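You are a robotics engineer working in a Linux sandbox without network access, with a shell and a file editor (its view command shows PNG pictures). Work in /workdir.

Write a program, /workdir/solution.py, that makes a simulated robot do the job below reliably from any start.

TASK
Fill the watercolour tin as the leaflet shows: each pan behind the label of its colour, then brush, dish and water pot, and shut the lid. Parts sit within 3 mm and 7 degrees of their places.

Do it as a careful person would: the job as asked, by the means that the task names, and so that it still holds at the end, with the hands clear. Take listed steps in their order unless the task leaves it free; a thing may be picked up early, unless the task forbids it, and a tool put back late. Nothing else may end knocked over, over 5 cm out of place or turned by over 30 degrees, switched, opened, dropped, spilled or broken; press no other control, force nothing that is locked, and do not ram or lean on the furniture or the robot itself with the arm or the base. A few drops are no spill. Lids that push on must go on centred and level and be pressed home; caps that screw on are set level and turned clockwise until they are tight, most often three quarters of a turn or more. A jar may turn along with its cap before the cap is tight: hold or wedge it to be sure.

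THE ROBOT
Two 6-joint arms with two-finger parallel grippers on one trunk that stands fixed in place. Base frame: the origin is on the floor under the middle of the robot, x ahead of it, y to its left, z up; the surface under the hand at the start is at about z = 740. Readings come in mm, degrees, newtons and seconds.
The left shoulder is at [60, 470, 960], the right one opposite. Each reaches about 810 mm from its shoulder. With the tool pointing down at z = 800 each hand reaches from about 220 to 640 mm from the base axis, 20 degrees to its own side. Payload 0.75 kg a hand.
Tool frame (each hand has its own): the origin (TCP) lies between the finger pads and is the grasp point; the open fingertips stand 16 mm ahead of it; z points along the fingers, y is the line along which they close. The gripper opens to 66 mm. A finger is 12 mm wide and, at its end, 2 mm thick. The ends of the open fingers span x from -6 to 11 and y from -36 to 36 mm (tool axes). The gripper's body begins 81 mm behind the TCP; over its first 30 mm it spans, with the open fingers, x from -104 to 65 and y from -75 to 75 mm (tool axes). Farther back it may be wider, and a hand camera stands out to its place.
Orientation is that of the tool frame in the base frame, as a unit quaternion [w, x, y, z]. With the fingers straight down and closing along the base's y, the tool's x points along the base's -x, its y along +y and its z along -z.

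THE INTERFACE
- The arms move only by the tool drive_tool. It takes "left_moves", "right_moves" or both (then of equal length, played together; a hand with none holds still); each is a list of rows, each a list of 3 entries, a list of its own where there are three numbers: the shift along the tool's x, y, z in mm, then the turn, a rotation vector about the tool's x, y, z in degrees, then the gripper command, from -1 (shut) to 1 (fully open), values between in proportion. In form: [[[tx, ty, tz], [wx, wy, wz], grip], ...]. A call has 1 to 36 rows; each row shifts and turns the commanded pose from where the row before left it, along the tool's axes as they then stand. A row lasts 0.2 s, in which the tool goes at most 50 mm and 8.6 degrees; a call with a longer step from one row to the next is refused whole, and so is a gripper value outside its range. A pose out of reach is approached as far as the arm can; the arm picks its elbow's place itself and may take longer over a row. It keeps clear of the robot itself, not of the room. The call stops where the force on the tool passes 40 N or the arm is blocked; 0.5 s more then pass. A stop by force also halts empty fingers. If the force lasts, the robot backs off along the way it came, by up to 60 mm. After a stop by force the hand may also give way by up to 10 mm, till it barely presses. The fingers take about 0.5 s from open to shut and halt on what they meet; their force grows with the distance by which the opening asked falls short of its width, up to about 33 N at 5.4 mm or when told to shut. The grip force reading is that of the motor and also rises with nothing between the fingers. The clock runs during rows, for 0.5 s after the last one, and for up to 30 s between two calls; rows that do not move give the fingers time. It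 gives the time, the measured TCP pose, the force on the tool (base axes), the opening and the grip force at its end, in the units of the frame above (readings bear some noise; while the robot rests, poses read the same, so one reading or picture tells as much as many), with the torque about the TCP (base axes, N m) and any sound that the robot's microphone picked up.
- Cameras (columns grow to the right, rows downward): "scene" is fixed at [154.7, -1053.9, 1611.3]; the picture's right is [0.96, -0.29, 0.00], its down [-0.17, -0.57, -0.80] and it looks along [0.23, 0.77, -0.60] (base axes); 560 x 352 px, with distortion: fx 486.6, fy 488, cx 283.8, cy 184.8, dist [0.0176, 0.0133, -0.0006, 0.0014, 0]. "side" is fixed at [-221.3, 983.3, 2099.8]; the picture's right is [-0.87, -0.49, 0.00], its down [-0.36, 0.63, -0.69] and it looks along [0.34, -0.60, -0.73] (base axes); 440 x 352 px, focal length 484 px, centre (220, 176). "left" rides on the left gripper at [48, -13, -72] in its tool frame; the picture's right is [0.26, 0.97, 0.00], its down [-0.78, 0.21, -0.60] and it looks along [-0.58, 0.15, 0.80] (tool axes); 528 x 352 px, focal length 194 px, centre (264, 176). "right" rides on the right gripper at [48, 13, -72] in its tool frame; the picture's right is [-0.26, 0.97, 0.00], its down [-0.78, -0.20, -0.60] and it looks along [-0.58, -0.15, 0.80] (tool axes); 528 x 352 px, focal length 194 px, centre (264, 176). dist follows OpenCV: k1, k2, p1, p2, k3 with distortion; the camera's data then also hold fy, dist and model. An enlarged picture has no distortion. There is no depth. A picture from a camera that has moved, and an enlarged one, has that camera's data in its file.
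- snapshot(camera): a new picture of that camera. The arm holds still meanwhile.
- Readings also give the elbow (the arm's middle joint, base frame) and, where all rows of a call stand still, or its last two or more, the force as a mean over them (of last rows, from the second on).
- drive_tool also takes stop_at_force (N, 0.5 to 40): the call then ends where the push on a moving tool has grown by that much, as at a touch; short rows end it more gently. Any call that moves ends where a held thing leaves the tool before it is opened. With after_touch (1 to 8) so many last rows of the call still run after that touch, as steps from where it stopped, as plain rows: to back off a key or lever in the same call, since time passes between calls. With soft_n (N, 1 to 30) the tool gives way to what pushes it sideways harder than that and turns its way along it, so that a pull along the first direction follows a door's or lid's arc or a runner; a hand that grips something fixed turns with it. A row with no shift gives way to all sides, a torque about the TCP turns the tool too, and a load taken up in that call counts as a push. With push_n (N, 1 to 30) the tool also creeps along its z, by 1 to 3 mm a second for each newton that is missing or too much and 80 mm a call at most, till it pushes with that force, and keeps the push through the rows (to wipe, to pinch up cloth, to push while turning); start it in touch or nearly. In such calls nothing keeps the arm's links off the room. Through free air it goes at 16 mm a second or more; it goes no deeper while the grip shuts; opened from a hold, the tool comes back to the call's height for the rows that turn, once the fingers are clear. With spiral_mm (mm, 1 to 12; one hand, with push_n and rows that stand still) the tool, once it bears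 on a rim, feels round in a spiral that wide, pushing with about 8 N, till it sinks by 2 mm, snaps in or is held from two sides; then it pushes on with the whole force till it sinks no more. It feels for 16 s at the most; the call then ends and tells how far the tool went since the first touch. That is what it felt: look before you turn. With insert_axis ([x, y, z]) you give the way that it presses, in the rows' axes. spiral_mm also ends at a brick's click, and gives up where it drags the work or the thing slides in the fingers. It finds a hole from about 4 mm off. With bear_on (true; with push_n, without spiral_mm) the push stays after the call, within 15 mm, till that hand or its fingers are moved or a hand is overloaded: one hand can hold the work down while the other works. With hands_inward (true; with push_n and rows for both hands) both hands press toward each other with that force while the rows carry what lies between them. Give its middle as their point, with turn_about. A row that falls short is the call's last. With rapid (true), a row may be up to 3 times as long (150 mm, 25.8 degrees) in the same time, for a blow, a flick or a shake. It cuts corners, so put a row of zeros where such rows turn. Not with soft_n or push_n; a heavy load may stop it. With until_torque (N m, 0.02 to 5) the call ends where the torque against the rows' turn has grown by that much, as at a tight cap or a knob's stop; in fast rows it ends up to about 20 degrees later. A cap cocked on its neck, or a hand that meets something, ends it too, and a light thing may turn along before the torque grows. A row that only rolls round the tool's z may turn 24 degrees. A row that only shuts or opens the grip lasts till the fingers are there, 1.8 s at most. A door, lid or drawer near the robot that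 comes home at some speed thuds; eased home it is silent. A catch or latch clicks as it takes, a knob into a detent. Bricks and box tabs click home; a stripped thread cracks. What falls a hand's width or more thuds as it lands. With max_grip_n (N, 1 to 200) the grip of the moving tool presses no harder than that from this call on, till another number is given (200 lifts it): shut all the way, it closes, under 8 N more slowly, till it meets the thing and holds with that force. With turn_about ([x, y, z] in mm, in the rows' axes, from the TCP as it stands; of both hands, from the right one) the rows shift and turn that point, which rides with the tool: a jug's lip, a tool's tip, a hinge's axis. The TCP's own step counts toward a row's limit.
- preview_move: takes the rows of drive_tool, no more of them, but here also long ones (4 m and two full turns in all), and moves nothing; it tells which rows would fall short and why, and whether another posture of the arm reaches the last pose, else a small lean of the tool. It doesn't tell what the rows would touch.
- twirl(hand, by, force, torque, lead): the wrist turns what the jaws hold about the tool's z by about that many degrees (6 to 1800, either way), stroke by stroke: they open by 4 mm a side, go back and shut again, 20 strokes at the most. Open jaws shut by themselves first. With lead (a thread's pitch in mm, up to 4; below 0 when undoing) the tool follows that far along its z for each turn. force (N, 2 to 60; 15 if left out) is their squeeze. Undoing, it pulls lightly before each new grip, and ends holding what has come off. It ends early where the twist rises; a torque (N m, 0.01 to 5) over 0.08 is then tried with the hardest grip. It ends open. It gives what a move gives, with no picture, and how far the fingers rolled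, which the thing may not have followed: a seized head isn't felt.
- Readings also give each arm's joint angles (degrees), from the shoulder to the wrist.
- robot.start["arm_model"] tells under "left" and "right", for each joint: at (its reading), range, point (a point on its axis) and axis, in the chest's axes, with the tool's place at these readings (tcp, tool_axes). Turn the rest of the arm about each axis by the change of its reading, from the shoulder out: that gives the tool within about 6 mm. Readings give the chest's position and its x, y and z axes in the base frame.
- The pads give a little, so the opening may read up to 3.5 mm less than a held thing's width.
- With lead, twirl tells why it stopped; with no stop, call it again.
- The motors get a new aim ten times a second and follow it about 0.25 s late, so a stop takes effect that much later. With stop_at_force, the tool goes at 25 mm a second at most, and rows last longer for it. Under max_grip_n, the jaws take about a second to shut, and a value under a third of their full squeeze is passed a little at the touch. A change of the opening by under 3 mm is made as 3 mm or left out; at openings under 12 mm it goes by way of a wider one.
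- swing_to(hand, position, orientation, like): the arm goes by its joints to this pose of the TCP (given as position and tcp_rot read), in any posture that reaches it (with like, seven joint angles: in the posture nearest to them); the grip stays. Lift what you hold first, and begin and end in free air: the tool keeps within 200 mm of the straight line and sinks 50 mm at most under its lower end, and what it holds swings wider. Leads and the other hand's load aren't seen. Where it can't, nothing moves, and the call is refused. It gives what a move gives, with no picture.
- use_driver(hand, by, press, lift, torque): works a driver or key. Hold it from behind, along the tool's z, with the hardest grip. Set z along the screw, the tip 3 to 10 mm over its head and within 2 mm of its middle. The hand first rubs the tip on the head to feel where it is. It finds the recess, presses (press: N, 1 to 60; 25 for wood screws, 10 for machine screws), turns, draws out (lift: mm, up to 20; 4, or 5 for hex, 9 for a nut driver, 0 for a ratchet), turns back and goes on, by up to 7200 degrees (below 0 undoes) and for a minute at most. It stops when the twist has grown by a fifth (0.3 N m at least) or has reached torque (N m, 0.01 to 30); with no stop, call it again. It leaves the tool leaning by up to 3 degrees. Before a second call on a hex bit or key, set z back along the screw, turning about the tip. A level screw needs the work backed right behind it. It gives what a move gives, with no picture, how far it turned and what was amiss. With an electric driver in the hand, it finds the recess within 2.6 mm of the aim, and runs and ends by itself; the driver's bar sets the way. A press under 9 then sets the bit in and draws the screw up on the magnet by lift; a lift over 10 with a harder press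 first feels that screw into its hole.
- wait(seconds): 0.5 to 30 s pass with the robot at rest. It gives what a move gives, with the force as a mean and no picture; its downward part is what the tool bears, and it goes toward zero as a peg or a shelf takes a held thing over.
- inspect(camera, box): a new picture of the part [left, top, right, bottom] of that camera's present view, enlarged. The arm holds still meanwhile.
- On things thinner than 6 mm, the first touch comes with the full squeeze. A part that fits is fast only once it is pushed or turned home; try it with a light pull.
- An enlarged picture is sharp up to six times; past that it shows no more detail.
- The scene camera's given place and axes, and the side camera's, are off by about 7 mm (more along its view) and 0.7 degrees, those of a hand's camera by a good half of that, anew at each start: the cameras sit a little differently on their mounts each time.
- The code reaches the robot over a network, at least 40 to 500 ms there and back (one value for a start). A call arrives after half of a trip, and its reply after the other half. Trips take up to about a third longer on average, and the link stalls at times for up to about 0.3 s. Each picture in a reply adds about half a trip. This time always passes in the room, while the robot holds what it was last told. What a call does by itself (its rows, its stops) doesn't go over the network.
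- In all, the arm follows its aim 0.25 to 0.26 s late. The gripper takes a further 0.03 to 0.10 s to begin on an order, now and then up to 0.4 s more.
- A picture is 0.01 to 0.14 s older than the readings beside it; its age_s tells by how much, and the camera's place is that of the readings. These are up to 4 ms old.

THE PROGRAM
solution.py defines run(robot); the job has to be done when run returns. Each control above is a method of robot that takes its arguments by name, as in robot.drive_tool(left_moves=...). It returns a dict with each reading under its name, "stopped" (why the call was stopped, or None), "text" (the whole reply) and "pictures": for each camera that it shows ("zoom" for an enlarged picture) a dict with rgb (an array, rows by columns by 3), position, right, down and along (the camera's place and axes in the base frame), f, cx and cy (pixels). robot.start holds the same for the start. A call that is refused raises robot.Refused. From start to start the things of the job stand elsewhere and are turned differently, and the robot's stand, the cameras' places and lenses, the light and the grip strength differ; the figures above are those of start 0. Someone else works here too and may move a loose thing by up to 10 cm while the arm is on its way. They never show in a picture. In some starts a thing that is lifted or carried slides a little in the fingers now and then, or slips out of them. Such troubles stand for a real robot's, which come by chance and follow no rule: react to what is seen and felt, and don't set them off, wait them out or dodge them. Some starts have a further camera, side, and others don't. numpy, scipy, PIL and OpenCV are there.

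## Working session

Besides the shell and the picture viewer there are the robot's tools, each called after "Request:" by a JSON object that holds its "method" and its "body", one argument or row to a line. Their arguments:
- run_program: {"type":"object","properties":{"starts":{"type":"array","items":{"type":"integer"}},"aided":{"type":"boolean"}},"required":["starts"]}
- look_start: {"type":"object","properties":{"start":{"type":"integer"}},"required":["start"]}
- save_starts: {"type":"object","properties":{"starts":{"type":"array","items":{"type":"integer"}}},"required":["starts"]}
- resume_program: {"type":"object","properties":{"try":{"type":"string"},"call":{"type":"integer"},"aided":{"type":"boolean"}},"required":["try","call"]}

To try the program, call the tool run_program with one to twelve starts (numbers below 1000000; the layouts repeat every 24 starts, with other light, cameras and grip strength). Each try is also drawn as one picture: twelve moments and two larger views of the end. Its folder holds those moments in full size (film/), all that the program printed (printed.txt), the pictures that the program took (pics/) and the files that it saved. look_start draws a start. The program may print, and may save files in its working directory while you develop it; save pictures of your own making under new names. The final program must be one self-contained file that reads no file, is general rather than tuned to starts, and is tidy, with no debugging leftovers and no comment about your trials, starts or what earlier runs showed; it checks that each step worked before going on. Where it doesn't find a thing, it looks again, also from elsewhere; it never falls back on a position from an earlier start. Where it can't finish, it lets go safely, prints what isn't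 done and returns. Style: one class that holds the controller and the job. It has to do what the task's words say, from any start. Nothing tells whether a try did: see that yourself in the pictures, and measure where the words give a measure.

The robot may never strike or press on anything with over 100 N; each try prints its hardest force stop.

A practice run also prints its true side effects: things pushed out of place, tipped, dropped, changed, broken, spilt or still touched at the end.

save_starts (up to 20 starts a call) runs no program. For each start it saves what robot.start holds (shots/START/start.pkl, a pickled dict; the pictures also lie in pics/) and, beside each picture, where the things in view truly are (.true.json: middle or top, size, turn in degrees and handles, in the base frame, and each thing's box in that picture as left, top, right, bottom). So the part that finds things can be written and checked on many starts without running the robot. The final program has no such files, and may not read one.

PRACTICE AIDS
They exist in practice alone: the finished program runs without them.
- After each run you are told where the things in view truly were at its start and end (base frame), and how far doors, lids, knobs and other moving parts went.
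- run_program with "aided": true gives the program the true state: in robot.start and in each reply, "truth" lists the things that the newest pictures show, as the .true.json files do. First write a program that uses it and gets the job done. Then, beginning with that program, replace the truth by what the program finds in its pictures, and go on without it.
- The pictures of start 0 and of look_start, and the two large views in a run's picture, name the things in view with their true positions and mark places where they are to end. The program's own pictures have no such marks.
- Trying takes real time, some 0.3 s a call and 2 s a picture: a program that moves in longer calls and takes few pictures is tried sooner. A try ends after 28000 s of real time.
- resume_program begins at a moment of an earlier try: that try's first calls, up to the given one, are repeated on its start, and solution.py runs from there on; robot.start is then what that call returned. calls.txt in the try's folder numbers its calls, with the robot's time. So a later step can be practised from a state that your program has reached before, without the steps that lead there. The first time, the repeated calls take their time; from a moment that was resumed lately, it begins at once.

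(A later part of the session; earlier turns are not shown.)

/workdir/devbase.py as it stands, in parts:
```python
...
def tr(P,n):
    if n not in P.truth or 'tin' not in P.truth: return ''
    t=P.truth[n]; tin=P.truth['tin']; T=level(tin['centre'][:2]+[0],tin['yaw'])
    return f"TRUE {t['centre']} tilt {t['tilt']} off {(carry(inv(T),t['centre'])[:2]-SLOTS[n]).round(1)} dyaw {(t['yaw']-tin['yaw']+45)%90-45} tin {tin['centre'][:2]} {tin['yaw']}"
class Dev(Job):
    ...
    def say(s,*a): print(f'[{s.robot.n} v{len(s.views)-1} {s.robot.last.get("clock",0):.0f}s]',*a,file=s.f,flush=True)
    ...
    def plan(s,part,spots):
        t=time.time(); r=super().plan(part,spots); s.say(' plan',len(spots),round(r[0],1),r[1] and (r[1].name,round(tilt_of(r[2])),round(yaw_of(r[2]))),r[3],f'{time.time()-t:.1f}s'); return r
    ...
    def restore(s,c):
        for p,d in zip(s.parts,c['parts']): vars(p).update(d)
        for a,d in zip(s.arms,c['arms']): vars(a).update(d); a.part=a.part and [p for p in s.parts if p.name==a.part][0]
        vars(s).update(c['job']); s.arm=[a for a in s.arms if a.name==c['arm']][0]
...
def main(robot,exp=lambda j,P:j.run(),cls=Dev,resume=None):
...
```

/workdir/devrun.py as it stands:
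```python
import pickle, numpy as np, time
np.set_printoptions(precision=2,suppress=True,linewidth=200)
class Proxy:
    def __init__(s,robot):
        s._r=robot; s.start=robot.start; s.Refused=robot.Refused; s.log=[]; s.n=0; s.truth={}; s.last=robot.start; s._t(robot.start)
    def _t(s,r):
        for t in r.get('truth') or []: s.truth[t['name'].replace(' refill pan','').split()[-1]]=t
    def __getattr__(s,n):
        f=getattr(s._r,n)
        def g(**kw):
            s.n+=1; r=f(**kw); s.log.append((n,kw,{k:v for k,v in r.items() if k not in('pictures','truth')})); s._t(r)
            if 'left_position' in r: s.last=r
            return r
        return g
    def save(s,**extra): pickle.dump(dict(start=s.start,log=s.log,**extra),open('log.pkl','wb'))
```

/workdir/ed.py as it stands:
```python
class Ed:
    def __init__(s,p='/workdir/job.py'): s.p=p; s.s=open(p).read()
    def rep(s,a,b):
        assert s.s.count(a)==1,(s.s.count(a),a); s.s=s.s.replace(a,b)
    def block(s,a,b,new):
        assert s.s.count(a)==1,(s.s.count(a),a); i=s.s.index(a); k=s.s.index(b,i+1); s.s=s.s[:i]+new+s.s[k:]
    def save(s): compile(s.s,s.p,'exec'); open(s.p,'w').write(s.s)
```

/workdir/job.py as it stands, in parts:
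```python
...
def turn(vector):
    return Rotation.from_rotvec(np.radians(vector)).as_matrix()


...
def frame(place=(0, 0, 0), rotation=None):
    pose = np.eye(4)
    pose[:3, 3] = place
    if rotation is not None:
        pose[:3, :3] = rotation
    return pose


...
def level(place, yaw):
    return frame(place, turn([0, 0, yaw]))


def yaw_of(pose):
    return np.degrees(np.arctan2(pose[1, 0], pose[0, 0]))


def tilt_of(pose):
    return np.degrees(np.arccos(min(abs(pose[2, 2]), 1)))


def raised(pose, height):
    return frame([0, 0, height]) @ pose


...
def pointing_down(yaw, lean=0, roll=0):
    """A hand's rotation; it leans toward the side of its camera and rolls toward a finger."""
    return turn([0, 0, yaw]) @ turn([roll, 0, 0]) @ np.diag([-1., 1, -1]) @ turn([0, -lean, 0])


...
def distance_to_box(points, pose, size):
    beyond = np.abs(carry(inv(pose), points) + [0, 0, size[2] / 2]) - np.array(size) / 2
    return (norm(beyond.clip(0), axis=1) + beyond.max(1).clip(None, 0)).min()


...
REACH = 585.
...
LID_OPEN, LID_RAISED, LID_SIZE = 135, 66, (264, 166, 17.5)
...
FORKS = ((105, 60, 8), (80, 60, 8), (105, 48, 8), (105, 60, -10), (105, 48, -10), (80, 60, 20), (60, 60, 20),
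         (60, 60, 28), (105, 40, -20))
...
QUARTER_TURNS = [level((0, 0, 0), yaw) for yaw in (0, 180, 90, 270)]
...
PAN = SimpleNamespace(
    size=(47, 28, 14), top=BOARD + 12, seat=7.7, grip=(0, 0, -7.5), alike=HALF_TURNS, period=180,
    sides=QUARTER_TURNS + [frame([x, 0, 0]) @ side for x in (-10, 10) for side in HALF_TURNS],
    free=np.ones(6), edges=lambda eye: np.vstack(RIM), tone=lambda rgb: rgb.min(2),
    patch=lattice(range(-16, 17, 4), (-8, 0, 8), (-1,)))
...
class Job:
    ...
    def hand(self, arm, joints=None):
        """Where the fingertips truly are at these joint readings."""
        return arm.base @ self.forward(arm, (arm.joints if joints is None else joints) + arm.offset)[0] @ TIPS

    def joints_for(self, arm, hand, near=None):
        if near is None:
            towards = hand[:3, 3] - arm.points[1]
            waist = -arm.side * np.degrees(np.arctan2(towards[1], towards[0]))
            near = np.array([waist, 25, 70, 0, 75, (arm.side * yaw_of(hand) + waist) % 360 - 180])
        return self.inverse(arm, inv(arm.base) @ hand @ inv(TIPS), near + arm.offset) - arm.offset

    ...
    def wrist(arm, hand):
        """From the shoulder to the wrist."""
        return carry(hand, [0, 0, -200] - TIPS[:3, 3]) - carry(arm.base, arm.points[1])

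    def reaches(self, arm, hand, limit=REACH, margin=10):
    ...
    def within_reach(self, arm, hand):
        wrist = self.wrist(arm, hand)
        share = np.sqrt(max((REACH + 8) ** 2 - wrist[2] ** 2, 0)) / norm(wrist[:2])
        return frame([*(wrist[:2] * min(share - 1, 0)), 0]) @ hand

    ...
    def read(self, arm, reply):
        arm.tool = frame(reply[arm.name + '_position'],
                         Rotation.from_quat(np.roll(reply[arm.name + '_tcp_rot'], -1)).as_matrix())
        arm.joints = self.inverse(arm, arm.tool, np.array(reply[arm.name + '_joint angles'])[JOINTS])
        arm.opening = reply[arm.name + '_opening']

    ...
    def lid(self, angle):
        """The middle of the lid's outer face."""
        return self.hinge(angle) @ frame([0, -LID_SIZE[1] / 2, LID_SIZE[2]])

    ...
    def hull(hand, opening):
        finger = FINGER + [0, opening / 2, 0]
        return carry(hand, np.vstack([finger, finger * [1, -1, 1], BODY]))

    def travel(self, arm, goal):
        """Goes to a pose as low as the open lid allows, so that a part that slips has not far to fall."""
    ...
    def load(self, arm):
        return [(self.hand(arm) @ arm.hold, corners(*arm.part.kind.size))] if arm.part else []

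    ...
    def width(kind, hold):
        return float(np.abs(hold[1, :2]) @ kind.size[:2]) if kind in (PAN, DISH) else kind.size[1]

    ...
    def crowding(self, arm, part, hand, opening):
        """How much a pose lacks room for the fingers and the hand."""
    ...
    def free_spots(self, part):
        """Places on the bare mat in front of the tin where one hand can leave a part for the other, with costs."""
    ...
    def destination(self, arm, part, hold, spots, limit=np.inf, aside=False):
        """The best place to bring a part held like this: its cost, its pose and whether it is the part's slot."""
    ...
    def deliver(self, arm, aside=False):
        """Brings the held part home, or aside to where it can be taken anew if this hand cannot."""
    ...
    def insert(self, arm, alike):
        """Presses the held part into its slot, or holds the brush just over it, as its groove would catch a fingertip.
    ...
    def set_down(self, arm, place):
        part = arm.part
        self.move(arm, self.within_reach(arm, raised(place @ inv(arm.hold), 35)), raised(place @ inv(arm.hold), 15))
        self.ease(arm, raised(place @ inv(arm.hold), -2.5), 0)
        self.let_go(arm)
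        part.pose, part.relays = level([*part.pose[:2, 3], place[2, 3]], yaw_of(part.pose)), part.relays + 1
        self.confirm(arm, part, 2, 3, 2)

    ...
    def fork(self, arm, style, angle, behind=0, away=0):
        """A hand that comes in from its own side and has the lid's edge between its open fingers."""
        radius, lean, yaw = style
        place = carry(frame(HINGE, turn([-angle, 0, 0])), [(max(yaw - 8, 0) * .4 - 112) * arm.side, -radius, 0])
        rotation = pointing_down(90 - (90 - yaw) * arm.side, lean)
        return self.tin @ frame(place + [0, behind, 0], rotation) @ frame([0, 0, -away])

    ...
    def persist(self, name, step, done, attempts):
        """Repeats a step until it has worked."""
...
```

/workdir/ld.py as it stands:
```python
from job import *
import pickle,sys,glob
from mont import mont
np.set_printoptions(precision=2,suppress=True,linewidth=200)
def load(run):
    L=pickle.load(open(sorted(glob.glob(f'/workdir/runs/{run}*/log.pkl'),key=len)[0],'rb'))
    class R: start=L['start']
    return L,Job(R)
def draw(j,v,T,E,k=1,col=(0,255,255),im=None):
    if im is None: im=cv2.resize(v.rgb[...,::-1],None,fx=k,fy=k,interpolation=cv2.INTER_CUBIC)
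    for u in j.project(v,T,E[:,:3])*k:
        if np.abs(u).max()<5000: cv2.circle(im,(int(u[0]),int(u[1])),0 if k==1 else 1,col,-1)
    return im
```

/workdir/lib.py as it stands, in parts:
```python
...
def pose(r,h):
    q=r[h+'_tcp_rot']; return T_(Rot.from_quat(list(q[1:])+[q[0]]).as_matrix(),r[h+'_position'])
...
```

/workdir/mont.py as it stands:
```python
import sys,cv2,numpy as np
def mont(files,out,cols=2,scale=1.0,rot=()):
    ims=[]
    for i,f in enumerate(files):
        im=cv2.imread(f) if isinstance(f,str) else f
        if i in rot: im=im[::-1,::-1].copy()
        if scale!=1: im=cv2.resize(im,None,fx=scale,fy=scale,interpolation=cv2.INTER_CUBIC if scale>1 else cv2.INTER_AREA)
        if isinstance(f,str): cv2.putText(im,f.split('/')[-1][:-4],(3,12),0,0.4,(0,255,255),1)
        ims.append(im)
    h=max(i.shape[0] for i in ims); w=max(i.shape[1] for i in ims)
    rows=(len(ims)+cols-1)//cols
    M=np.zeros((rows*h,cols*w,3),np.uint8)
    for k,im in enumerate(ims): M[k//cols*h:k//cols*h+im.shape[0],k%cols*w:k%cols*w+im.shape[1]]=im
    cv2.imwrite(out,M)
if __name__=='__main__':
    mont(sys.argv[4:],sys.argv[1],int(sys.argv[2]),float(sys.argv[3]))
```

```bash
cd /workdir; python3 - <<'EOF'
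import glob,json,re
for f in sorted(glob.glob('/workdir/shots/*/pics/000_scene.true.json'),key=lambda s:int(s.split('/')[3]))[:20]:
    T=json.load(open(f))
    t=[x for x in T if x['name']=='watercolour tin']
    P=[x for x in T if 'pan' in x['name'] or 'brush' in x['name'] or 'dish' in x['name'] or 'pot' in x['name']]
    print(f.split('/')[3],t and (t[0]['centre'][:2],t[0]['yaw']),'x',min(p['centre'][0] for p in P),max(p['centre'][0] for p in P),'y',min(p['centre'][1] for p in P),max(p['centre'][1] for p in P),len(P))
print()
for d in sorted(glob.glob('runs/0[3-4]*_start*')):
    try: T=open(d+'/trace.txt').read()
    except: continue
    S=re.findall(r'tin \[([-\d.]+), ([-\d.]+)\] ([-\d.]+)',T)
    if S:
        a,b=[[float(x) for x in s] for s in (S[0],S[-1])]
        if abs(a[0]-b[0])+abs(a[1]-b[1])>12: print(d,a,b)
EOF
```

```text
Traceback (most recent call last):
  File "<stdin>", line 4, in <module>
TypeError: string indices must be integers, not 'str'
```

```bash
cd /workdir; python3 - <<'EOF'
import glob,json,re
for f in sorted(glob.glob('/workdir/shots/*/pics/000_scene.true.json'),key=lambda s:int(s.split('/')[3]))[:20]:
    T=json.load(open(f)); T=T if isinstance(T,list) else T['things']
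    t=[x for x in T if x['name']=='watercolour tin']
    P=[x for x in T if 'pan' in x['name'] or 'brush' in x['name'] or 'dish' in x['name'] or 'pot' in x['name']]
    print(f.split('/')[3],t and (t[0]['centre'][:2],t[0]['yaw']),'x',min(p['centre'][0] for p in P),max(p['centre'][0] for p in P),'y',min(p['centre'][1] for p in P),max(p['centre'][1] for p in P),len(P))
print()
for d in sorted(glob.glob('runs/0[3-4]*_start*')):
    try: T=open(d+'/trace.txt').read()
    except: continue
    S=re.findall(r'tin \[([-\d.]+), ([-\d.]+)\] ([-\d.]+)',T)
    if S:
        a,b=[[float(x) for x in s] for s in (S[0],S[-1])]
        if abs(a[0]-b[0])+abs(a[1]-b[1])>12: print(d,a,b)
EOF
```

```text
0 ([475.0, 2.0], -72.0) x 312.0 521.0 y -299.0 314.0 14
1 ([413.0, -17.0], -86.0) x 282.0 490.0 y -318.0 324.0 14
2 ([435.0, 37.0], -86.0) x 308.0 538.0 y -274.0 367.0 15
3 ([425.0, -3.0], -100.0) x 369.0 580.0 y -304.0 309.0 14
4 ([435.0, -159.0], -88.0) x 312.0 574.0 y -449.0 168.0 15
5 ([496.0, -10.0], -85.0) x 314.0 557.0 y -321.0 324.0 15
6 ([485.0, 0.0], -105.0) x 317.0 539.0 y -312.0 314.0 15
7 ([480.0, -5.0], -95.0) x 422.0 627.0 y -322.0 316.0 15
8 ([446.0, -154.0], -84.0) x 329.0 522.0 y -468.0 190.0 15
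9 ([416.0, -57.0], -94.0) x 371.0 569.0 y -373.0 276.0 14
10 ([507.0, -8.0], -86.0) x 370.0 570.0 y -303.0 300.0 15
11 ([412.0, -51.0], -83.0) x 334.0 566.0 y -366.0 276.0 15
12 ([460.0, 55.0], -114.0) x 395.0 616.0 y -250.0 365.0 14
13 ([465.0, -99.0], -113.0) x 312.0 523.0 y -408.0 220.0 15
14 ([480.0, -5.0], -79.0) x 355.0 554.0 y -307.0 321.0 15
15 ([403.0, 54.0], -110.0) x 310.0 510.0 y -281.0 360.0 14
16 ([489.0, 6.0], -74.0) x 313.0 558.0 y -305.0 357.0 15
17 ([460.0, -65.0], -83.0) x 361.0 568.0 y -368.0 291.0 15
18 ([448.0, 57.0], -91.0) x 308.0 533.0 y -250.0 367.0 14
19 ([463.0, -5.0], -85.0) x 340.0 546.0 y -317.0 336.0 15

runs/033_start16 [489.0, 6.0, -74.0] [472.0, 7.0, -73.0]
runs/033_start5 [496.0, -10.0, -85.0] [449.0, -14.0, -74.0]
runs/043_start96 [475.0, 2.0, -72.0] [437.0, -14.0, -78.0]
```

```bash
cd /workdir; python3 - <<'EOF'
from ed import Ed
e=Ed()
e.rep("""        if norm(wrist) > REACH:
            return np.inf""","""        if norm(wrist) > REACH + RESERVE:
            return np.inf""")
e.rep("REACH = 585.\n","REACH, RESERVE = 585., 6.\n")
e.rep('''        """How much a pose lacks room for the fingers and the hand."""
        if not self.reaches(arm, hand):
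            return np.inf
''','''        """How much a pose lacks room for the fingers and the hand. Plans keep a reserve of reach till the grip."""
        reserve = RESERVE * (arm.part is part)
        if not self.reaches(arm, hand, REACH + reserve, 10 - reserve / 2):
            return np.inf
''')
e.rep("product(range(-120, 121, 30), (-118, -134), (0, 30, -30))","product(range(-150, 151, 30), (-118, -134), (0, 30, -30, 60, -60))")
e.rep("""                cost = 35 + 40 * part.relays + .35 * max(stretch - 570, 0) + .05 * abs(yaw) - .1 * (y + 118)
                spots.append((cost, spot))
""","""                remote = .35 * max(stretch - 570, 0) + .15 * max(abs(x) - 120, 0) - .1 * (y + 118)
                spots.append((35 + 40 * part.relays + remote + (yaw / 25) ** 2, spot))
""")
e.rep("""            if place is None:
                break
            alike""","""            if place is None:
                return self.put_back(arm)
            alike""")
e.rep("""    def see_slot(self, part, arm):""","""    def put_back(self, arm):
        self.travel(arm, self.within_reach(arm, raised(arm.part.pose @ inv(arm.hold), 45)))
        self.set_down(arm, arm.part.pose)

    def see_slot(self, part, arm):""")
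e.rep("""        self.persist('letting go', lambda: self.deliver(self.arm, aside=True), lambda: not self.arm.part, 3)
""","""        self.persist('letting go', lambda: self.put_back(self.arm), lambda: not self.arm.part, 3)
""")
e.save()
EOF
awk 'length>120' job.py; python3 d148.py 2>&1 | grep -A4 '^(' ; for i in $(seq 0 19); do for d in $(ls -d runs/04[3-8]_start* | tac); do n=${d##*start}; if [ $((n%24)) = $i ] && [ -f $d/log.pkl ] && grep -q 'INSTALL blue' $d/trace.txt; then echo -n "$d "; break; fi; done; done
```

```text
(np.float64(39.87142185179298), array([[ -0.04,  -1.  ,   0.  , 311.64],
       [  1.  ,  -0.04,   0.  , -19.27],
       [  0.  ,   0.  ,   1.  , 754.  ],
       [  0.  ,   0.  ,   0.  ,   1.  ]]), False)
0 [ 432. -114.] -88 689 inf False | 0 [ 432. -114.] 92 696 inf False | 
--
(np.float64(35.40810299338155), array([[ -0.04,  -1.  ,   0.  , 312.77],
       [  1.  ,  -0.04,   0.  , -49.24],
       [  0.  ,   0.  ,   1.  , 754.  ],
       [  0.  ,   0.  ,   0.  ,   1.  ]]), False)
0 [ 432. -114.] -88 690 inf False | 0 [ 432. -114.] 92 695 inf False | 
runs/047_start144 runs/047_start145 runs/048_start146 runs/048_start147 runs/048_start148 runs/048_start149 runs/048_start150 runs/048_start151 runs/048_start152 runs/048_start153 runs/048_start154 runs/048_start155 runs/048_start156 runs/048_start157 runs/047_start134 runs/045_start135 runs/045_start136 runs/045_start137 runs/045_start138 runs/045_start139 
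```

```bash
cd /workdir; cat > stress.py <<'EOF'
from ld import *
import devbase,time,copy
runs='047_start144 047_start145 048_start146 048_start147 048_start148 048_start149 048_start150 048_start151 048_start152 048_start153 048_start154 048_start155 048_start156 048_start157 047_start134 045_start135 045_start136 045_start137 045_start138 045_start139'.split()
k=int(sys.argv[1]); rng=np.random.default_rng(k)
for run in runs[k::2]:
    L,j=load(run)
    c=[c for n,c in sorted(L['points'].items())][0]
    for trial in range(2):
        devbase.Dev.restore(j,copy.deepcopy(c))
        tx,ty=rng.uniform(400,510),rng.choice([-1,1])*rng.uniform(90,190)
        dyaw=rng.uniform(-115,-68)-yaw_of(j.tin)
        D=level([tx,ty,0],dyaw*0)@frame([-j.tin[0,3],-j.tin[1,3],0])
        j.tin=D@j.tin; j.surveyed=j.tin; j.mat.camera=D@j.mat.camera; j.mat.hand=D@j.mat.hand
        for p in j.parts:
            if p.pose is not None: p.pose=D@p.pose
        out=[]; t=time.time()
        for p in j.parts:
            if p.pose is None: out.append(p.name+':unseen'); continue
            s=''
            for n in range(5):
                r=j.plan(p,[])
                if r[0]>35: r=j.plan(p,j.free_spots(p))
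                if r[1] is None: s+=f'X({p.pose[0,3]:.0f},{p.pose[1,3]:.0f})'; break
                arm=r[1]; arm.part=p
                hold=frame(rng.normal(size=3)*[1,0,1],turn([0,rng.normal()*1.5,0]))@inv(r[2])
                cost,place,home=j.destination(arm,p,hold,[])
                if cost>35: cost,place,home=j.destination(arm,p,hold,j.free_spots(p))
                arm.part=None
                s+=arm.name[0]+f'{tilt_of(r[2]):.0f}'
                if place is None: s+='B'; p.relays+=1; continue
                if home: p.seated=True; p.rest=p.slot; break
                p.pose=level(place[:3,3],yaw_of(place)); p.relays+=1
            else: s+='LOOP'
            if not p.seated: p.pose=None
            if n or 'X' in s: out.append(p.name+':'+s)
        ok=any(all(j.reaches(arm,j.fork(arm,style,*pose),REACH+10,4) for pose in ((135,23,70),(135,23),(95,),(58,),(58,8,60))) for style,arm in product(FORKS,j.arms))
        print(run,j.tin[:2,3].round(),round(yaw_of(j.tin)),'fork',ok,' '.join(out),f'{time.time()-t:.0f}s',flush=True)
EOF
(OMP_NUM_THREADS=1 python3 stress.py 0 > s0.txt 2>&1 &  OMP_NUM_THREADS=1 python3 stress.py 1 > s1.txt 2>&1; wait); cat s0.txt s1.txt
```

```text
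047_start144 [470.  94.] -72 fork True green:r0l0 red:unseen purple:r0l20 brush:r0l0 dish:r0l20 pot:r0l30 9s
047_start144 [ 448. -185.] -72 fork True blue:l8r0 brown:l8r0 orange:l15r0 red:unseen purple:r30r0 white:l8r0 7s
048_start146 [445. -94.] -85 fork True green:unseen brown:l0r0 red:l0r0 pink:l0r0 white:l0r0 6s
048_start146 [410. 130.] -85 fork True green:unseen brush:r0l0 dish:r0l0 pot:r0l8 4s
048_start148 [ 447. -187.] -88 fork True blue:l15r0 teal:l0r0 brown:l0r0 white:l0r0 5s
048_start148 [417. 149.] -88 fork True brush:r20l0 dish:r0l0 pot:r0l8 3s
048_start150 [ 439. -113.] -104 fork True blue:l0r15 teal:l0r0 brown:l0r0 orange:l0r0 pink:l0r0 white:l0r0 7s
048_start150 [429.  91.] -104 fork True green:r0l0 brush:r0l0 dish:r0l8 4s
048_start152 [425. 183.] -84 fork True brush:r13l0 dish:r0l0 pot:r0l0 4s
048_start152 [ 496. -150.] -84 fork True blue:l8r15 teal:l0r0 brown:l0r0 yellow:l0r0 orange:l30r0 red:l0r0 pink:l8r0 white:l0r0 7s
048_start154 [ 480. -188.] -85 fork True blue:l15r0 brown:l8r0 yellow:l8r0 orange:X(546,35) pink:l15r0 white:l8r0 6s
048_start154 [408. 128.] -85 fork True brush:r0l0 pot:r0l8 3s
048_start156 [ 492. -114.] -113 fork True blue:l20r25 teal:l8r15 brown:l8r8 yellow:l8r25 orange:l35r8 red:l8r8 pink:l20r0 white:l8r8 9s
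048_start156 [457. 164.] -113 fork True brush:X(618,-121) dish:r40l0 3s
047_start134 [ 408. -105.] -79 fork True brown:l0r0 pink:l0r0 white:l0r0 4s
047_start134 [440. 176.] -79 fork True brush:r15l0 pot:r8l8 4s
045_start136 [483. 144.] -74 fork True purple:r8l8 brush:r13l0 dish:r8l15 pot:r8l25 6s
045_start136 [418.  99.] -74 fork True red:l30l0 brush:r0l0 dish:r0l8 pot:r0l20 5s
045_start138 [426.  98.] -91 fork True brush:r0l0 dish:r0l8 3s
045_start138 [486. 161.] -91 fork True purple:r0l0 brush:r15l0 dish:r8l8 pot:r0l20 5s
047_start145 [456. 104.] -86 fork True red:unseen brush:r8l0 dish:r0l15 pot:r0l25 5s
047_start145 [431. 112.] -86 fork True red:unseen brush:r0l0 dish:r0l8 pot:r0l20 5s
048_start147 [ 431. -121.] -100 fork True teal:l0r0 brown:l0r0 red:l0r0 pink:l15r0 white:l0r0 8s
048_start147 [ 432. -168.] -100 fork True blue:l20r0 teal:l0r0 brown:l0r0 yellow:l8r0 orange:X(588,76) pink:l25r0 white:l0r0 7s
048_start149 [ 468. -171.] -85 fork True blue:l0r0 brown:l0r0 orange:l0r0 pink:l0r0 white:l0r0 5s
048_start149 [492. -95.] -85 fork True teal:l0r15 brown:l0r0 orange:l0r0 red:l0r0 pink:l0r0 white:l0r0 7s
048_start151 [ 443. -146.] -95 fork True blue:l20r0 teal:l0r0 brown:l0r0 orange:l30r0 pink:l15r0 white:l0r0 7s
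048_start151 [ 452. -177.] -95 fork True blue:l25r0 teal:l0r0 brown:l0r0 yellow:l0r0 orange:X(576,39) pink:l20r0 white:l0r0 6s
048_start153 [ 439. -114.] -94 fork True teal:l0r0 green:unseen brown:l0r0 red:l0r0 pink:l8r0 white:l0r0 5s
048_start153 [ 432. -162.] -94 fork True blue:l8r0 teal:l0r0 green:unseen brown:l0r0 pink:l15r0 white:l0r0 5s
048_start155 [ 483. -150.] -83 fork True blue:l25r8 teal:l0r0 brown:l15r0 orange:X(637,65) red:l0r0 pink:l20r0 white:l0r0 6s
048_start155 [ 489. -151.] -83 fork True blue:l30r8 teal:l0r0 brown:l15r0 orange:X(643,64) red:l0r0 pink:l25r0 white:l0r0 6s
048_start157 [416. 154.] -113 fork True green:unseen brush:r10l0 dish:r0l0 pot:r0l0 4s
048_start157 [ 423. -138.] -113 fork True blue:l0r8 teal:l0r0 green:unseen brown:l0r0 yellow:l0r0 orange:l0r0 pink:l0r0 purple:r30r0 white:l0r0 7s
045_start135 [ 491. -173.] -110 fork True blue:l25r15 teal:l15r0 brown:l15r0 yellow:l15r8 orange:X(599,43) pink:l30r0 white:l15r0 6s
045_start135 [ 446. -173.] -110 fork True blue:l15r8 teal:l8r0 brown:l8r0 orange:l35r0 pink:l15r0 white:l8r0 6s
045_start137 [483. -99.] -83 fork True teal:l0r15 green:unseen brown:l0r0 red:l0r0 pink:l0r0 white:l0r0 6s
045_start137 [ 411. -125.] -83 fork True green:unseen brown:l0r0 red:l0r0 pink:l0r0 white:l0r0 5s
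045_start139 [481. 156.] -85 fork True green:unseen purple:r8l0 brush:r13l0 dish:r8l8 pot:r8l20 5s
045_start139 [ 478. -110.] -85 fork True blue:l0r15 teal:l0r0 green:unseen brown:l0r0 red:l0r0 pink:l0r0 white:l0r0 6s
```

```bash
cd /workdir; cat > dz.py <<'EOF'
from ld import *
import devbase,time,copy
L,j=load('048_start154')
c=[c for n,c in sorted(L['points'].items())][0]
devbase.Dev.restore(j,copy.deepcopy(c))
D=frame([480-j.tin[0,3],-188-j.tin[1,3],0])
j.tin=D@j.tin; j.surveyed=j.tin; j.mat.camera=D@j.mat.camera; j.mat.hand=D@j.mat.hand
for p in j.parts: p.pose=D@p.pose
for p in j.parts[:6]: p.seated=True
p=j.parts[5]; p.seated=False; print(p.name,p.pose[:3,3],yaw_of(p.pose),[a.base[:3,3] for a in j.arms])
sp=j.free_spots(p); print(len(sp))
for arm in j.arms[:1]:
  for side in QUARTER_TURNS:
    for lean in (0,15,25,30,35,40,50):
        grasp=side@raised(frame(PAN.grip,pointing_down(0,lean)),5*np.sin(np.radians(lean)))
        h=p.pose@grasp
        try: q=j.joints_for(arm,h)
        except Trouble: q=None
        print(arm.name,round(yaw_of(h)),lean,round(norm(j.wrist(arm,h))),q,j.crowding(arm,p,h,j.width(PAN,inv(grasp))+7),j.destination(arm,p,inv(grasp),sp)[0])
EOF
python3 dz.py
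```

```text
orange [546.03  35.   761.  ] 89.99999999999999 [array([0., 0., 0.]), array([ 7.71, -1.81, -0.  ])]
50
left -90 0 650 None inf inf
left -90 15 688 None inf 51.605729238566965
left -90 25 713 None inf 60.77514886877823
left -90 30 726 None inf 75.90138391696003
left -90 35 738 None inf 91.08870212096744
left -90 40 750 None inf 106.2602250433318
left -90 50 772 None inf 136.72785166828237
left 90 0 655 None inf inf
left 90 15 619 None inf 51.605729238566965
left 90 25 598 [ 36.46  70.08  30.67  19.19  66.2  -61.6 ] inf 60.77514886877823
left 90 30 588 [ 35.14  66.44  39.61  25.69  59.75 -67.74] inf 75.90138391696003
left 90 35 580 [ 33.84  64.37  45.7   32.91  55.32 -74.52] inf 91.08870212096744
left 90 40 573 [ 32.57  63.22  50.28  40.76  52.34 -81.91] inf 106.2602250433318
left 90 50 561 [ 30.22  62.86  56.41  57.26  50.25 -97.46] inf 136.72785166828237
left 0 0 649 None inf inf
left 0 15 692 None inf 55.925729238566966
left 0 25 720 None inf 62.73981452758611
left 0 30 733 None inf 77.90809858990997
left 0 35 746 None inf 93.09161808366372
left 0 40 759 None inf 108.28751414757315
left 0 50 783 None inf 138.7051854745722
left 180 0 655 None inf inf
left 180 15 615 None inf 55.925729238566966
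left 180 25 590 [ 48.31  66.43  38.08 -23.77  60.22  54.71] inf 62.73981452758611
left 180 30 579 [ 49.53  63.24  46.14 -30.52  53.64  61.15] inf 77.90809858990997
left 180 35 569 [ 50.74  61.25  52.13 -38.39  48.75  68.73] inf 93.09161808366372
left 180 40 560 [ 51.91  60.07  56.83 -47.32  45.34  77.41] inf 108.28751414757315
left 180 50 546 [ 54.12  59.57  63.42 -66.93  42.89  96.53] 0 138.7051854745722
```

```bash
cd /workdir; python3 - <<'EOF'
from ed import Ed
e=Ed()
e.rep("""        if norm(wrist) > REACH + RESERVE:""","""        if norm(wrist) > REACH + 2 * RESERVE:""")
e.block('''        """How much a pose lacks room for the fingers and the hand. Plans''','''        points = self.hull(hand, opening)
        boxes = [(self.tin @ pose, size)''','''        """How much a pose lacks reach, of which plans keep a reserve, and room for the fingers and the hand."""
        reserves = RESERVE * (np.arange(2) + (arm.part is part))
        stretch = next((cost for cost, reserve in zip((0, 70), reserves)
                        if self.reaches(arm, hand, REACH + reserve, 10 - .6 * reserve)), None)
        if stretch is None:
            return np.inf
''')
e.rep("""        return 8 * max(3 - room, 0) + 3 * max(14 - distance_to_box(points, self.lid(LID_OPEN), LID_SIZE), 0)
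""","""        by_lid = distance_to_box(points, self.lid(LID_OPEN), LID_SIZE)
        return stretch + 8 * max(3 - room, 0) + 3 * max(14 - by_lid, 0)
""")
e.rep("        best = 200, None, None, None\n","        best = 240, None, None, None\n")
e.save()
EOF
awk 'length>120' job.py; (OMP_NUM_THREADS=1 python3 stress.py 0 > s0.txt 2>&1 &  OMP_NUM_THREADS=1 python3 stress.py 1 > s1.txt 2>&1; wait); cat s0.txt s1.txt | sed 's/[a-z]*:unseen//g'
```

```text
047_start144 [470.  94.] -72 fork True green:r0l0  purple:r0l20 brush:r0l0 dish:r0l20 pot:r0l30 10s
047_start144 [ 448. -185.] -72 fork True blue:l8r0 brown:l8r0 orange:l15r0  purple:r30r0 white:l8r0 7s
048_start146 [445. -94.] -85 fork True  brown:l0r0 red:l0r0 pink:l0r0 white:l0r0 6s
048_start146 [410. 130.] -85 fork True  brush:r0l0 dish:r0l0 pot:r0l8 5s
048_start148 [ 447. -187.] -88 fork True blue:l15r0 teal:l0r0 brown:l0r0 white:l0r0 6s
048_start148 [417. 149.] -88 fork True brush:r20l0 dish:r0l0 pot:r0l8 5s
048_start150 [ 439. -113.] -104 fork True blue:l0r15 teal:l0r0 brown:l0r0 orange:l0r0 pink:l0r0 white:l0r0 8s
048_start150 [429.  91.] -104 fork True green:r0l0 brush:r0l0 dish:r0l8 5s
048_start152 [425. 183.] -84 fork True brush:r13l0 dish:r0l0 pot:r0l0 4s
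048_start152 [ 496. -150.] -84 fork True blue:l8r15 teal:l0r0 brown:l0r0 yellow:l0r0 orange:l30r0 red:l0r0 pink:l8r0 white:l0r0 9s
048_start154 [ 480. -188.] -85 fork True blue:l15r0 brown:l8r0 yellow:l8r0 orange:l30r0 pink:l15r0 white:l8r0 7s
048_start154 [402. 127.] -85 fork True brush:r0l0 3s
048_start156 [ 472. -179.] -113 fork True blue:l25r8 teal:l15r0 brown:l15r0 yellow:l15r8 orange:X(590,36) pink:l30r0 white:l15r0 7s
048_start156 [ 414. -158.] -113 fork True blue:l8r0 teal:l0r0 brown:l0r0 orange:l25r0 pink:l0r0 white:l0r0 7s
047_start134 [ 457. -178.] -79 fork True blue:l8r0 teal:l8r0 brown:l8r0 orange:l25r0 pink:l8r0 white:l8r0 7s
047_start134 [491. 130.] -79 fork True green:r0l8 purple:r0l15 brush:r13l0 dish:r0l20 pot:r0l30 9s
045_start136 [ 400. -123.] -74 fork True teal:l0r0 brown:l0r0 red:l0r0 pink:l0r0 white:l0r0 7s
045_start136 [491. 144.] -74 fork True purple:r8l15 brush:r13l0 dish:r8l20 pot:r8l25 10s
045_start138 [444. 141.] -91 fork True brush:r8l0 dish:r0l0 pot:r0l15 5s
045_start138 [ 429. -156.] -91 fork True blue:l0r0 teal:l0r0 brown:l0r0 orange:l15r0 pink:l0r0 white:l0r0 7s
047_start145 [456. 104.] -86 fork True  brush:r8l0 dish:r0l15 pot:r0l25 6s
047_start145 [431. 112.] -86 fork True  brush:r0l0 dish:r0l8 pot:r0l20 5s
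048_start147 [ 431. -121.] -100 fork True teal:l0r0 brown:l0r0 red:l0r0 pink:l15r0 white:l0r0 7s
048_start147 [ 432. -168.] -100 fork True blue:l20r0 teal:l0r0 brown:l0r0 yellow:l8r0 pink:l25r0 white:l0r0 8s
048_start149 [ 501. -159.] -85 fork True blue:l8r8 teal:l8r0 brown:l8r0 orange:l8r0 pink:l8r0 white:l8r0 8s
048_start149 [448. 153.] -85 fork True brush:r8l0 dish:r0l0 pot:r0l15 5s
048_start151 [462. 110.] -95 fork True green:r0l0 brush:r21l0 dish:r0l15 pot:r0l25 6s
048_start151 [439.  99.] -95 fork True green:r0l0 brush:r20l0 dish:r0l15 4s
048_start153 [ 487. -144.] -94 fork True blue:l25r15 teal:l0r0  brown:l8r0 yellow:l8r0 orange:X(638,105) red:l0r0 pink:l30r0 white:l0r0 7s
048_start153 [ 448. -171.] -94 fork True blue:l20r0 teal:l0r0  brown:l0r0 yellow:l0r0 orange:X(599,78) pink:l25r0 white:l0r0 6s
048_start155 [483. 104.] -83 fork True green:r0l0 white:l0l25 brush:r20l0 dish:r0l30 pot:r0l30 9s
048_start155 [ 498. -140.] -83 fork True blue:l30r15 teal:l0r0 brown:l8r0 orange:X(652,75) red:l0r0 pink:l25r0 white:l0r0 7s
048_start157 [472. 103.] -113 fork True  brush:r10l0 dish:r0l15 3s
048_start157 [ 431. -185.] -113 fork True blue:l15r0  brown:l15r0 orange:l20r0 purple:r35r0 white:l15r0 6s
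045_start135 [469. 150.] -110 fork True brush:r13l0 dish:r0l0 pot:r0l8 5s
045_start135 [431. 113.] -110 fork True green:r0l0 brush:r20l0 dish:r0l0 4s
045_start137 [ 453. -169.] -83 fork True blue:l0r0 teal:l0r0  brown:l0r0 orange:l20r0 red:l0r0 pink:l0r0 white:l0r0 8s
045_start137 [461. 158.] -83 fork True  purple:r0l0 brush:r21l0 dish:r8l0 pot:r8l15 7s
045_start139 [498. 133.] -85 fork True  purple:r0l15 brush:r13l0 dish:r0l20 pot:r0l30 7s
045_start139 [ 401. -110.] -85 fork True  brown:l0r0 red:l0r0 pink:l0r0 white:l0r0 5s
```

```bash
cd /workdir; cp job.py dev/job_v11.py; cat > solution.py <<'EOF'
import sys; sys.path.insert(0,'/workdir')
from devbase import *
class Back(Dev):
    done=()
    def destination(s,arm,part,*a,**k):
        if arm.part is part and part.name in ('green','brush','pot') and part.tries==1: return np.inf,None,False
        return super().destination(arm,part,*a,**k)
    def put_back(s,arm):
        p=arm.part; s.say('PUTBACK',p.name,p.pose[:3,3].round(1)); super().put_back(arm); s.say('PUT',p.pose[:3,3].round(1),tr(s.robot,p.name))
def run(robot): main(robot,cls=Back)
EOF
```

```text
(no output)
```

Request:
{"method": "run_program", "body": {
  "starts": [148,152,133],
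  "aided": true
}}

```text
start 148: the program ran to its end; ended at 985 s after 716 calls; force stops 0; side effects: none; picture: runs/049_start148/film.png
truly, at the start (base frame, mm): watercolour tin middle [435.0, -159.0, 747.0], turned -88.0 degrees; teal refill pan middle [317.0, 168.0, 756.0], turned -55.0 degrees; red refill pan middle [312.0, 84.0, 756.0], turned -103.0 degrees; white refill pan middle [392.0, 152.0, 756.0], turned -103.0 degrees; yellow refill pan middle [373.0, 70.0, 756.0], turned -103.0 degrees; brown refill pan middle [452.0, 137.0, 756.0], turned -103.0 degrees; pink refill pan middle [433.0, 56.0, 756.0], turned -103.0 degrees; blue refill pan middle [527.0, 131.0, 756.0], turned -53.0 degrees; orange refill pan middle [493.0, 42.0, 756.0], turned -103.0 degrees; green refill pan middle [391.0, -366.0, 756.0], turned -93.0 degrees; purple refill pan middle [386.0, -449.0, 756.0], turned -93.0 degrees; travel brush middle [574.0, -412.0, 760.0], turned -2.0 degrees; small blue dish middle [479.0, -370.0, 756.0], turned -93.0 degrees; little water pot middle [461.0, -438.0, 758.0], turned -100.0 degrees; pan board middle [412.0, 104.0, 744.0], turned -103.0 degrees; brush board middle [481.0, -412.0, 749.0], turned -93.0 degrees
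truly, at the end (base frame, mm): watercolour tin middle [438.0, -157.0, 747.0], turned -88.0 degrees; teal refill pan middle [435.0, -106.0, 751.0], turned -88.0 degrees; red refill pan middle [391.0, -159.0, 751.0], turned -88.0 degrees; white refill pan middle [440.0, -258.0, 751.0], turned -88.0 degrees; yellow refill pan middle [388.0, -57.0, 751.0], turned -88.0 degrees; brown refill pan middle [438.0, -208.0, 751.0], turned -88.0 degrees; pink refill pan middle [394.0, -209.0, 751.0], turned -88.0 degrees; blue refill pan middle [432.0, -55.0, 751.0], turned -88.0 degrees; orange refill pan middle [390.0, -108.0, 751.0], turned -88.0 degrees; green refill pan middle [436.0, -157.0, 751.0], turned -88.0 degrees; purple refill pan middle [396.0, -260.0, 751.0], turned -88.0 degrees; travel brush middle [487.0, -94.0, 753.0], turned 2.0 degrees; small blue dish middle [492.0, -197.0, 751.0], turned 92.0 degrees; little water pot middle [493.0, -254.0, 753.0], turned -98.0 degrees; folded yellow t-shirt middle [431.0, 411.0, 792.0], turned -90.0 degrees; folded yellow t-shirt middle [437.0, 405.0, 771.0], turned -89.0 degrees
truly, parts that move: watercolour tin lid turns from 0 (shut) to 135 (open) degrees: 135 at the start, -0 to 135 on the way, -0 at the end
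yellow: it does not go into its slot
Done.
real 407s cpu 85s

start 152: the program ran to its end; ended at 1003 s after 638 calls; force stops 0; side effects: none; picture: runs/049_start152/film.png
truly, at the start (base frame, mm): watercolour tin middle [446.0, -154.0, 747.0], turned -84.0 degrees; teal refill pan middle [329.0, 164.0, 756.0], turned -85.0 degrees; red refill pan middle [337.0, 80.0, 756.0], turned -85.0 degrees; white refill pan middle [391.0, 170.0, 756.0], turned -85.0 degrees; yellow refill pan middle [399.0, 86.0, 756.0], turned -85.0 degrees; brown refill pan middle [456.0, 190.0, 756.0], turned 27.0 degrees; pink refill pan middle [461.0, 92.0, 756.0], turned -85.0 degrees; blue refill pan middle [514.0, 182.0, 756.0], turned -85.0 degrees; orange refill pan middle [522.0, 98.0, 756.0], turned -85.0 degrees; green refill pan middle [330.0, -382.0, 756.0], turned -85.0 degrees; purple refill pan middle [338.0, -465.0, 756.0], turned -85.0 degrees; travel brush middle [519.0, -401.0, 760.0], turned 6.0 degrees; small blue dish middle [435.0, -387.0, 756.0], turned 141.0 degrees; little water pot middle [438.0, -468.0, 758.0], turned 139.0 degrees; brush board middle [427.0, -415.0, 749.0], turned -85.0 degrees; watercolour tin lid middle [591.0, -138.0, 802.0], turned to 135.0 degrees (shut 0.0, open 135.0)
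truly, at the end (base frame, mm): watercolour tin middle [448.0, -153.0, 747.0], turned -84.0 degrees; teal refill pan middle [441.0, -102.0, 751.0], turned -84.0 degrees; red refill pan middle [402.0, -157.0, 751.0], turned -83.0 degrees; white refill pan middle [457.0, -253.0, 751.0], turned 97.0 degrees; yellow refill pan middle [390.0, -57.0, 751.0], turned -83.0 degrees; brown refill pan middle [452.0, -203.0, 751.0], turned -84.0 degrees; pink refill pan middle [408.0, -208.0, 751.0], turned -83.0 degrees; blue refill pan middle [435.0, -51.0, 751.0], turned -83.0 degrees; orange refill pan middle [396.0, -107.0, 751.0], turned -84.0 degrees; green refill pan middle [446.0, -153.0, 751.0], turned -83.0 degrees; purple refill pan middle [413.0, -258.0, 751.0], turned 96.0 degrees; travel brush middle [492.0, -88.0, 753.0], turned 7.0 degrees; small blue dish middle [505.0, -188.0, 751.0], turned -84.0 degrees; little water pot middle [511.0, -245.0, 753.0], turned 145.0 degrees; folded yellow t-shirt middle [431.0, 411.0, 792.0], turned -90.0 degrees; folded yellow t-shirt middle [437.0, 405.0, 771.0], turned -89.0 degrees
truly, parts that move: watercolour tin lid turns from 0 (shut) to 135 (open) degrees: 135 at the start, -0 to 135 on the way, -0 at the end
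Done.
real 406s cpu 81s

start 133: the program ran to its end; ended at 1248 s after 681 calls; force stops 0; side effects: none; picture: runs/049_start133/film.png
truly, at the start (base frame, mm): watercolour tin middle [465.0, -99.0, 747.0], turned -113.0 degrees; teal refill pan middle [338.0, 205.0, 756.0], turned -91.0 degrees; red refill pan middle [336.0, 121.0, 756.0], turned -91.0 degrees; white refill pan middle [401.0, 220.0, 756.0], turned -153.0 degrees; yellow refill pan middle [388.0, 124.0, 756.0], turned -12.0 degrees; brown refill pan middle [462.0, 202.0, 756.0], turned -91.0 degrees; pink refill pan middle [460.0, 118.0, 756.0], turned -91.0 degrees; blue refill pan middle [524.0, 200.0, 756.0], turned -91.0 degrees; orange refill pan middle [522.0, 116.0, 756.0], turned -91.0 degrees; green refill pan middle [337.0, -319.0, 756.0], turned -94.0 degrees; purple refill pan middle [312.0, -408.0, 756.0], turned 161.0 degrees; travel brush middle [520.0, -368.0, 760.0], turned -3.0 degrees; small blue dish middle [408.0, -342.0, 756.0], turned 79.0 degrees; little water pot middle [419.0, -409.0, 758.0], turned -94.0 degrees; brush board middle [427.0, -367.0, 749.0], turned -94.0 degrees; watercolour tin lid middle [599.0, -156.0, 802.0], turned to 135.0 degrees (shut 0.0, open 135.0)
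truly, at the end (base frame, mm): watercolour tin middle [469.0, -97.0, 747.0], turned -114.0 degrees; teal refill pan middle [488.0, -49.0, 751.0], turned -114.0 degrees; red refill pan middle [426.0, -78.0, 751.0], turned -113.0 degrees; white refill pan middle [427.0, -188.0, 751.0], turned 66.0 degrees; yellow refill pan middle [467.0, 15.0, 751.0], turned -114.0 degrees; brown refill pan middle [447.0, -142.0, 751.0], turned -114.0 degrees; pink refill pan middle [406.0, -125.0, 751.0], turned -114.0 degrees; blue refill pan middle [508.0, -3.0, 751.0], turned -114.0 degrees; orange refill pan middle [447.0, -31.0, 751.0], turned -114.0 degrees; green refill pan middle [467.0, -95.0, 751.0], turned -113.0 degrees; purple refill pan middle [386.0, -171.0, 751.0], turned -114.0 degrees; travel brush middle [541.0, -62.0, 753.0], turned -23.0 degrees; small blue dish middle [500.0, -156.0, 751.0], turned -114.0 degrees; little water pot middle [476.0, -208.0, 753.0], turned -118.0 degrees; folded yellow t-shirt middle [431.0, 461.0, 792.0], turned -90.0 degrees; folded yellow t-shirt middle [437.0, 455.0, 771.0], turned -89.0 degrees
truly, parts that move: watercolour tin lid turns from 0 (shut) to 135 (open) degrees: 135 at the start, -0 to 135 on the way, -0 at the end
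blue: it is not where it was
Done.
real 495s cpu 94s
```

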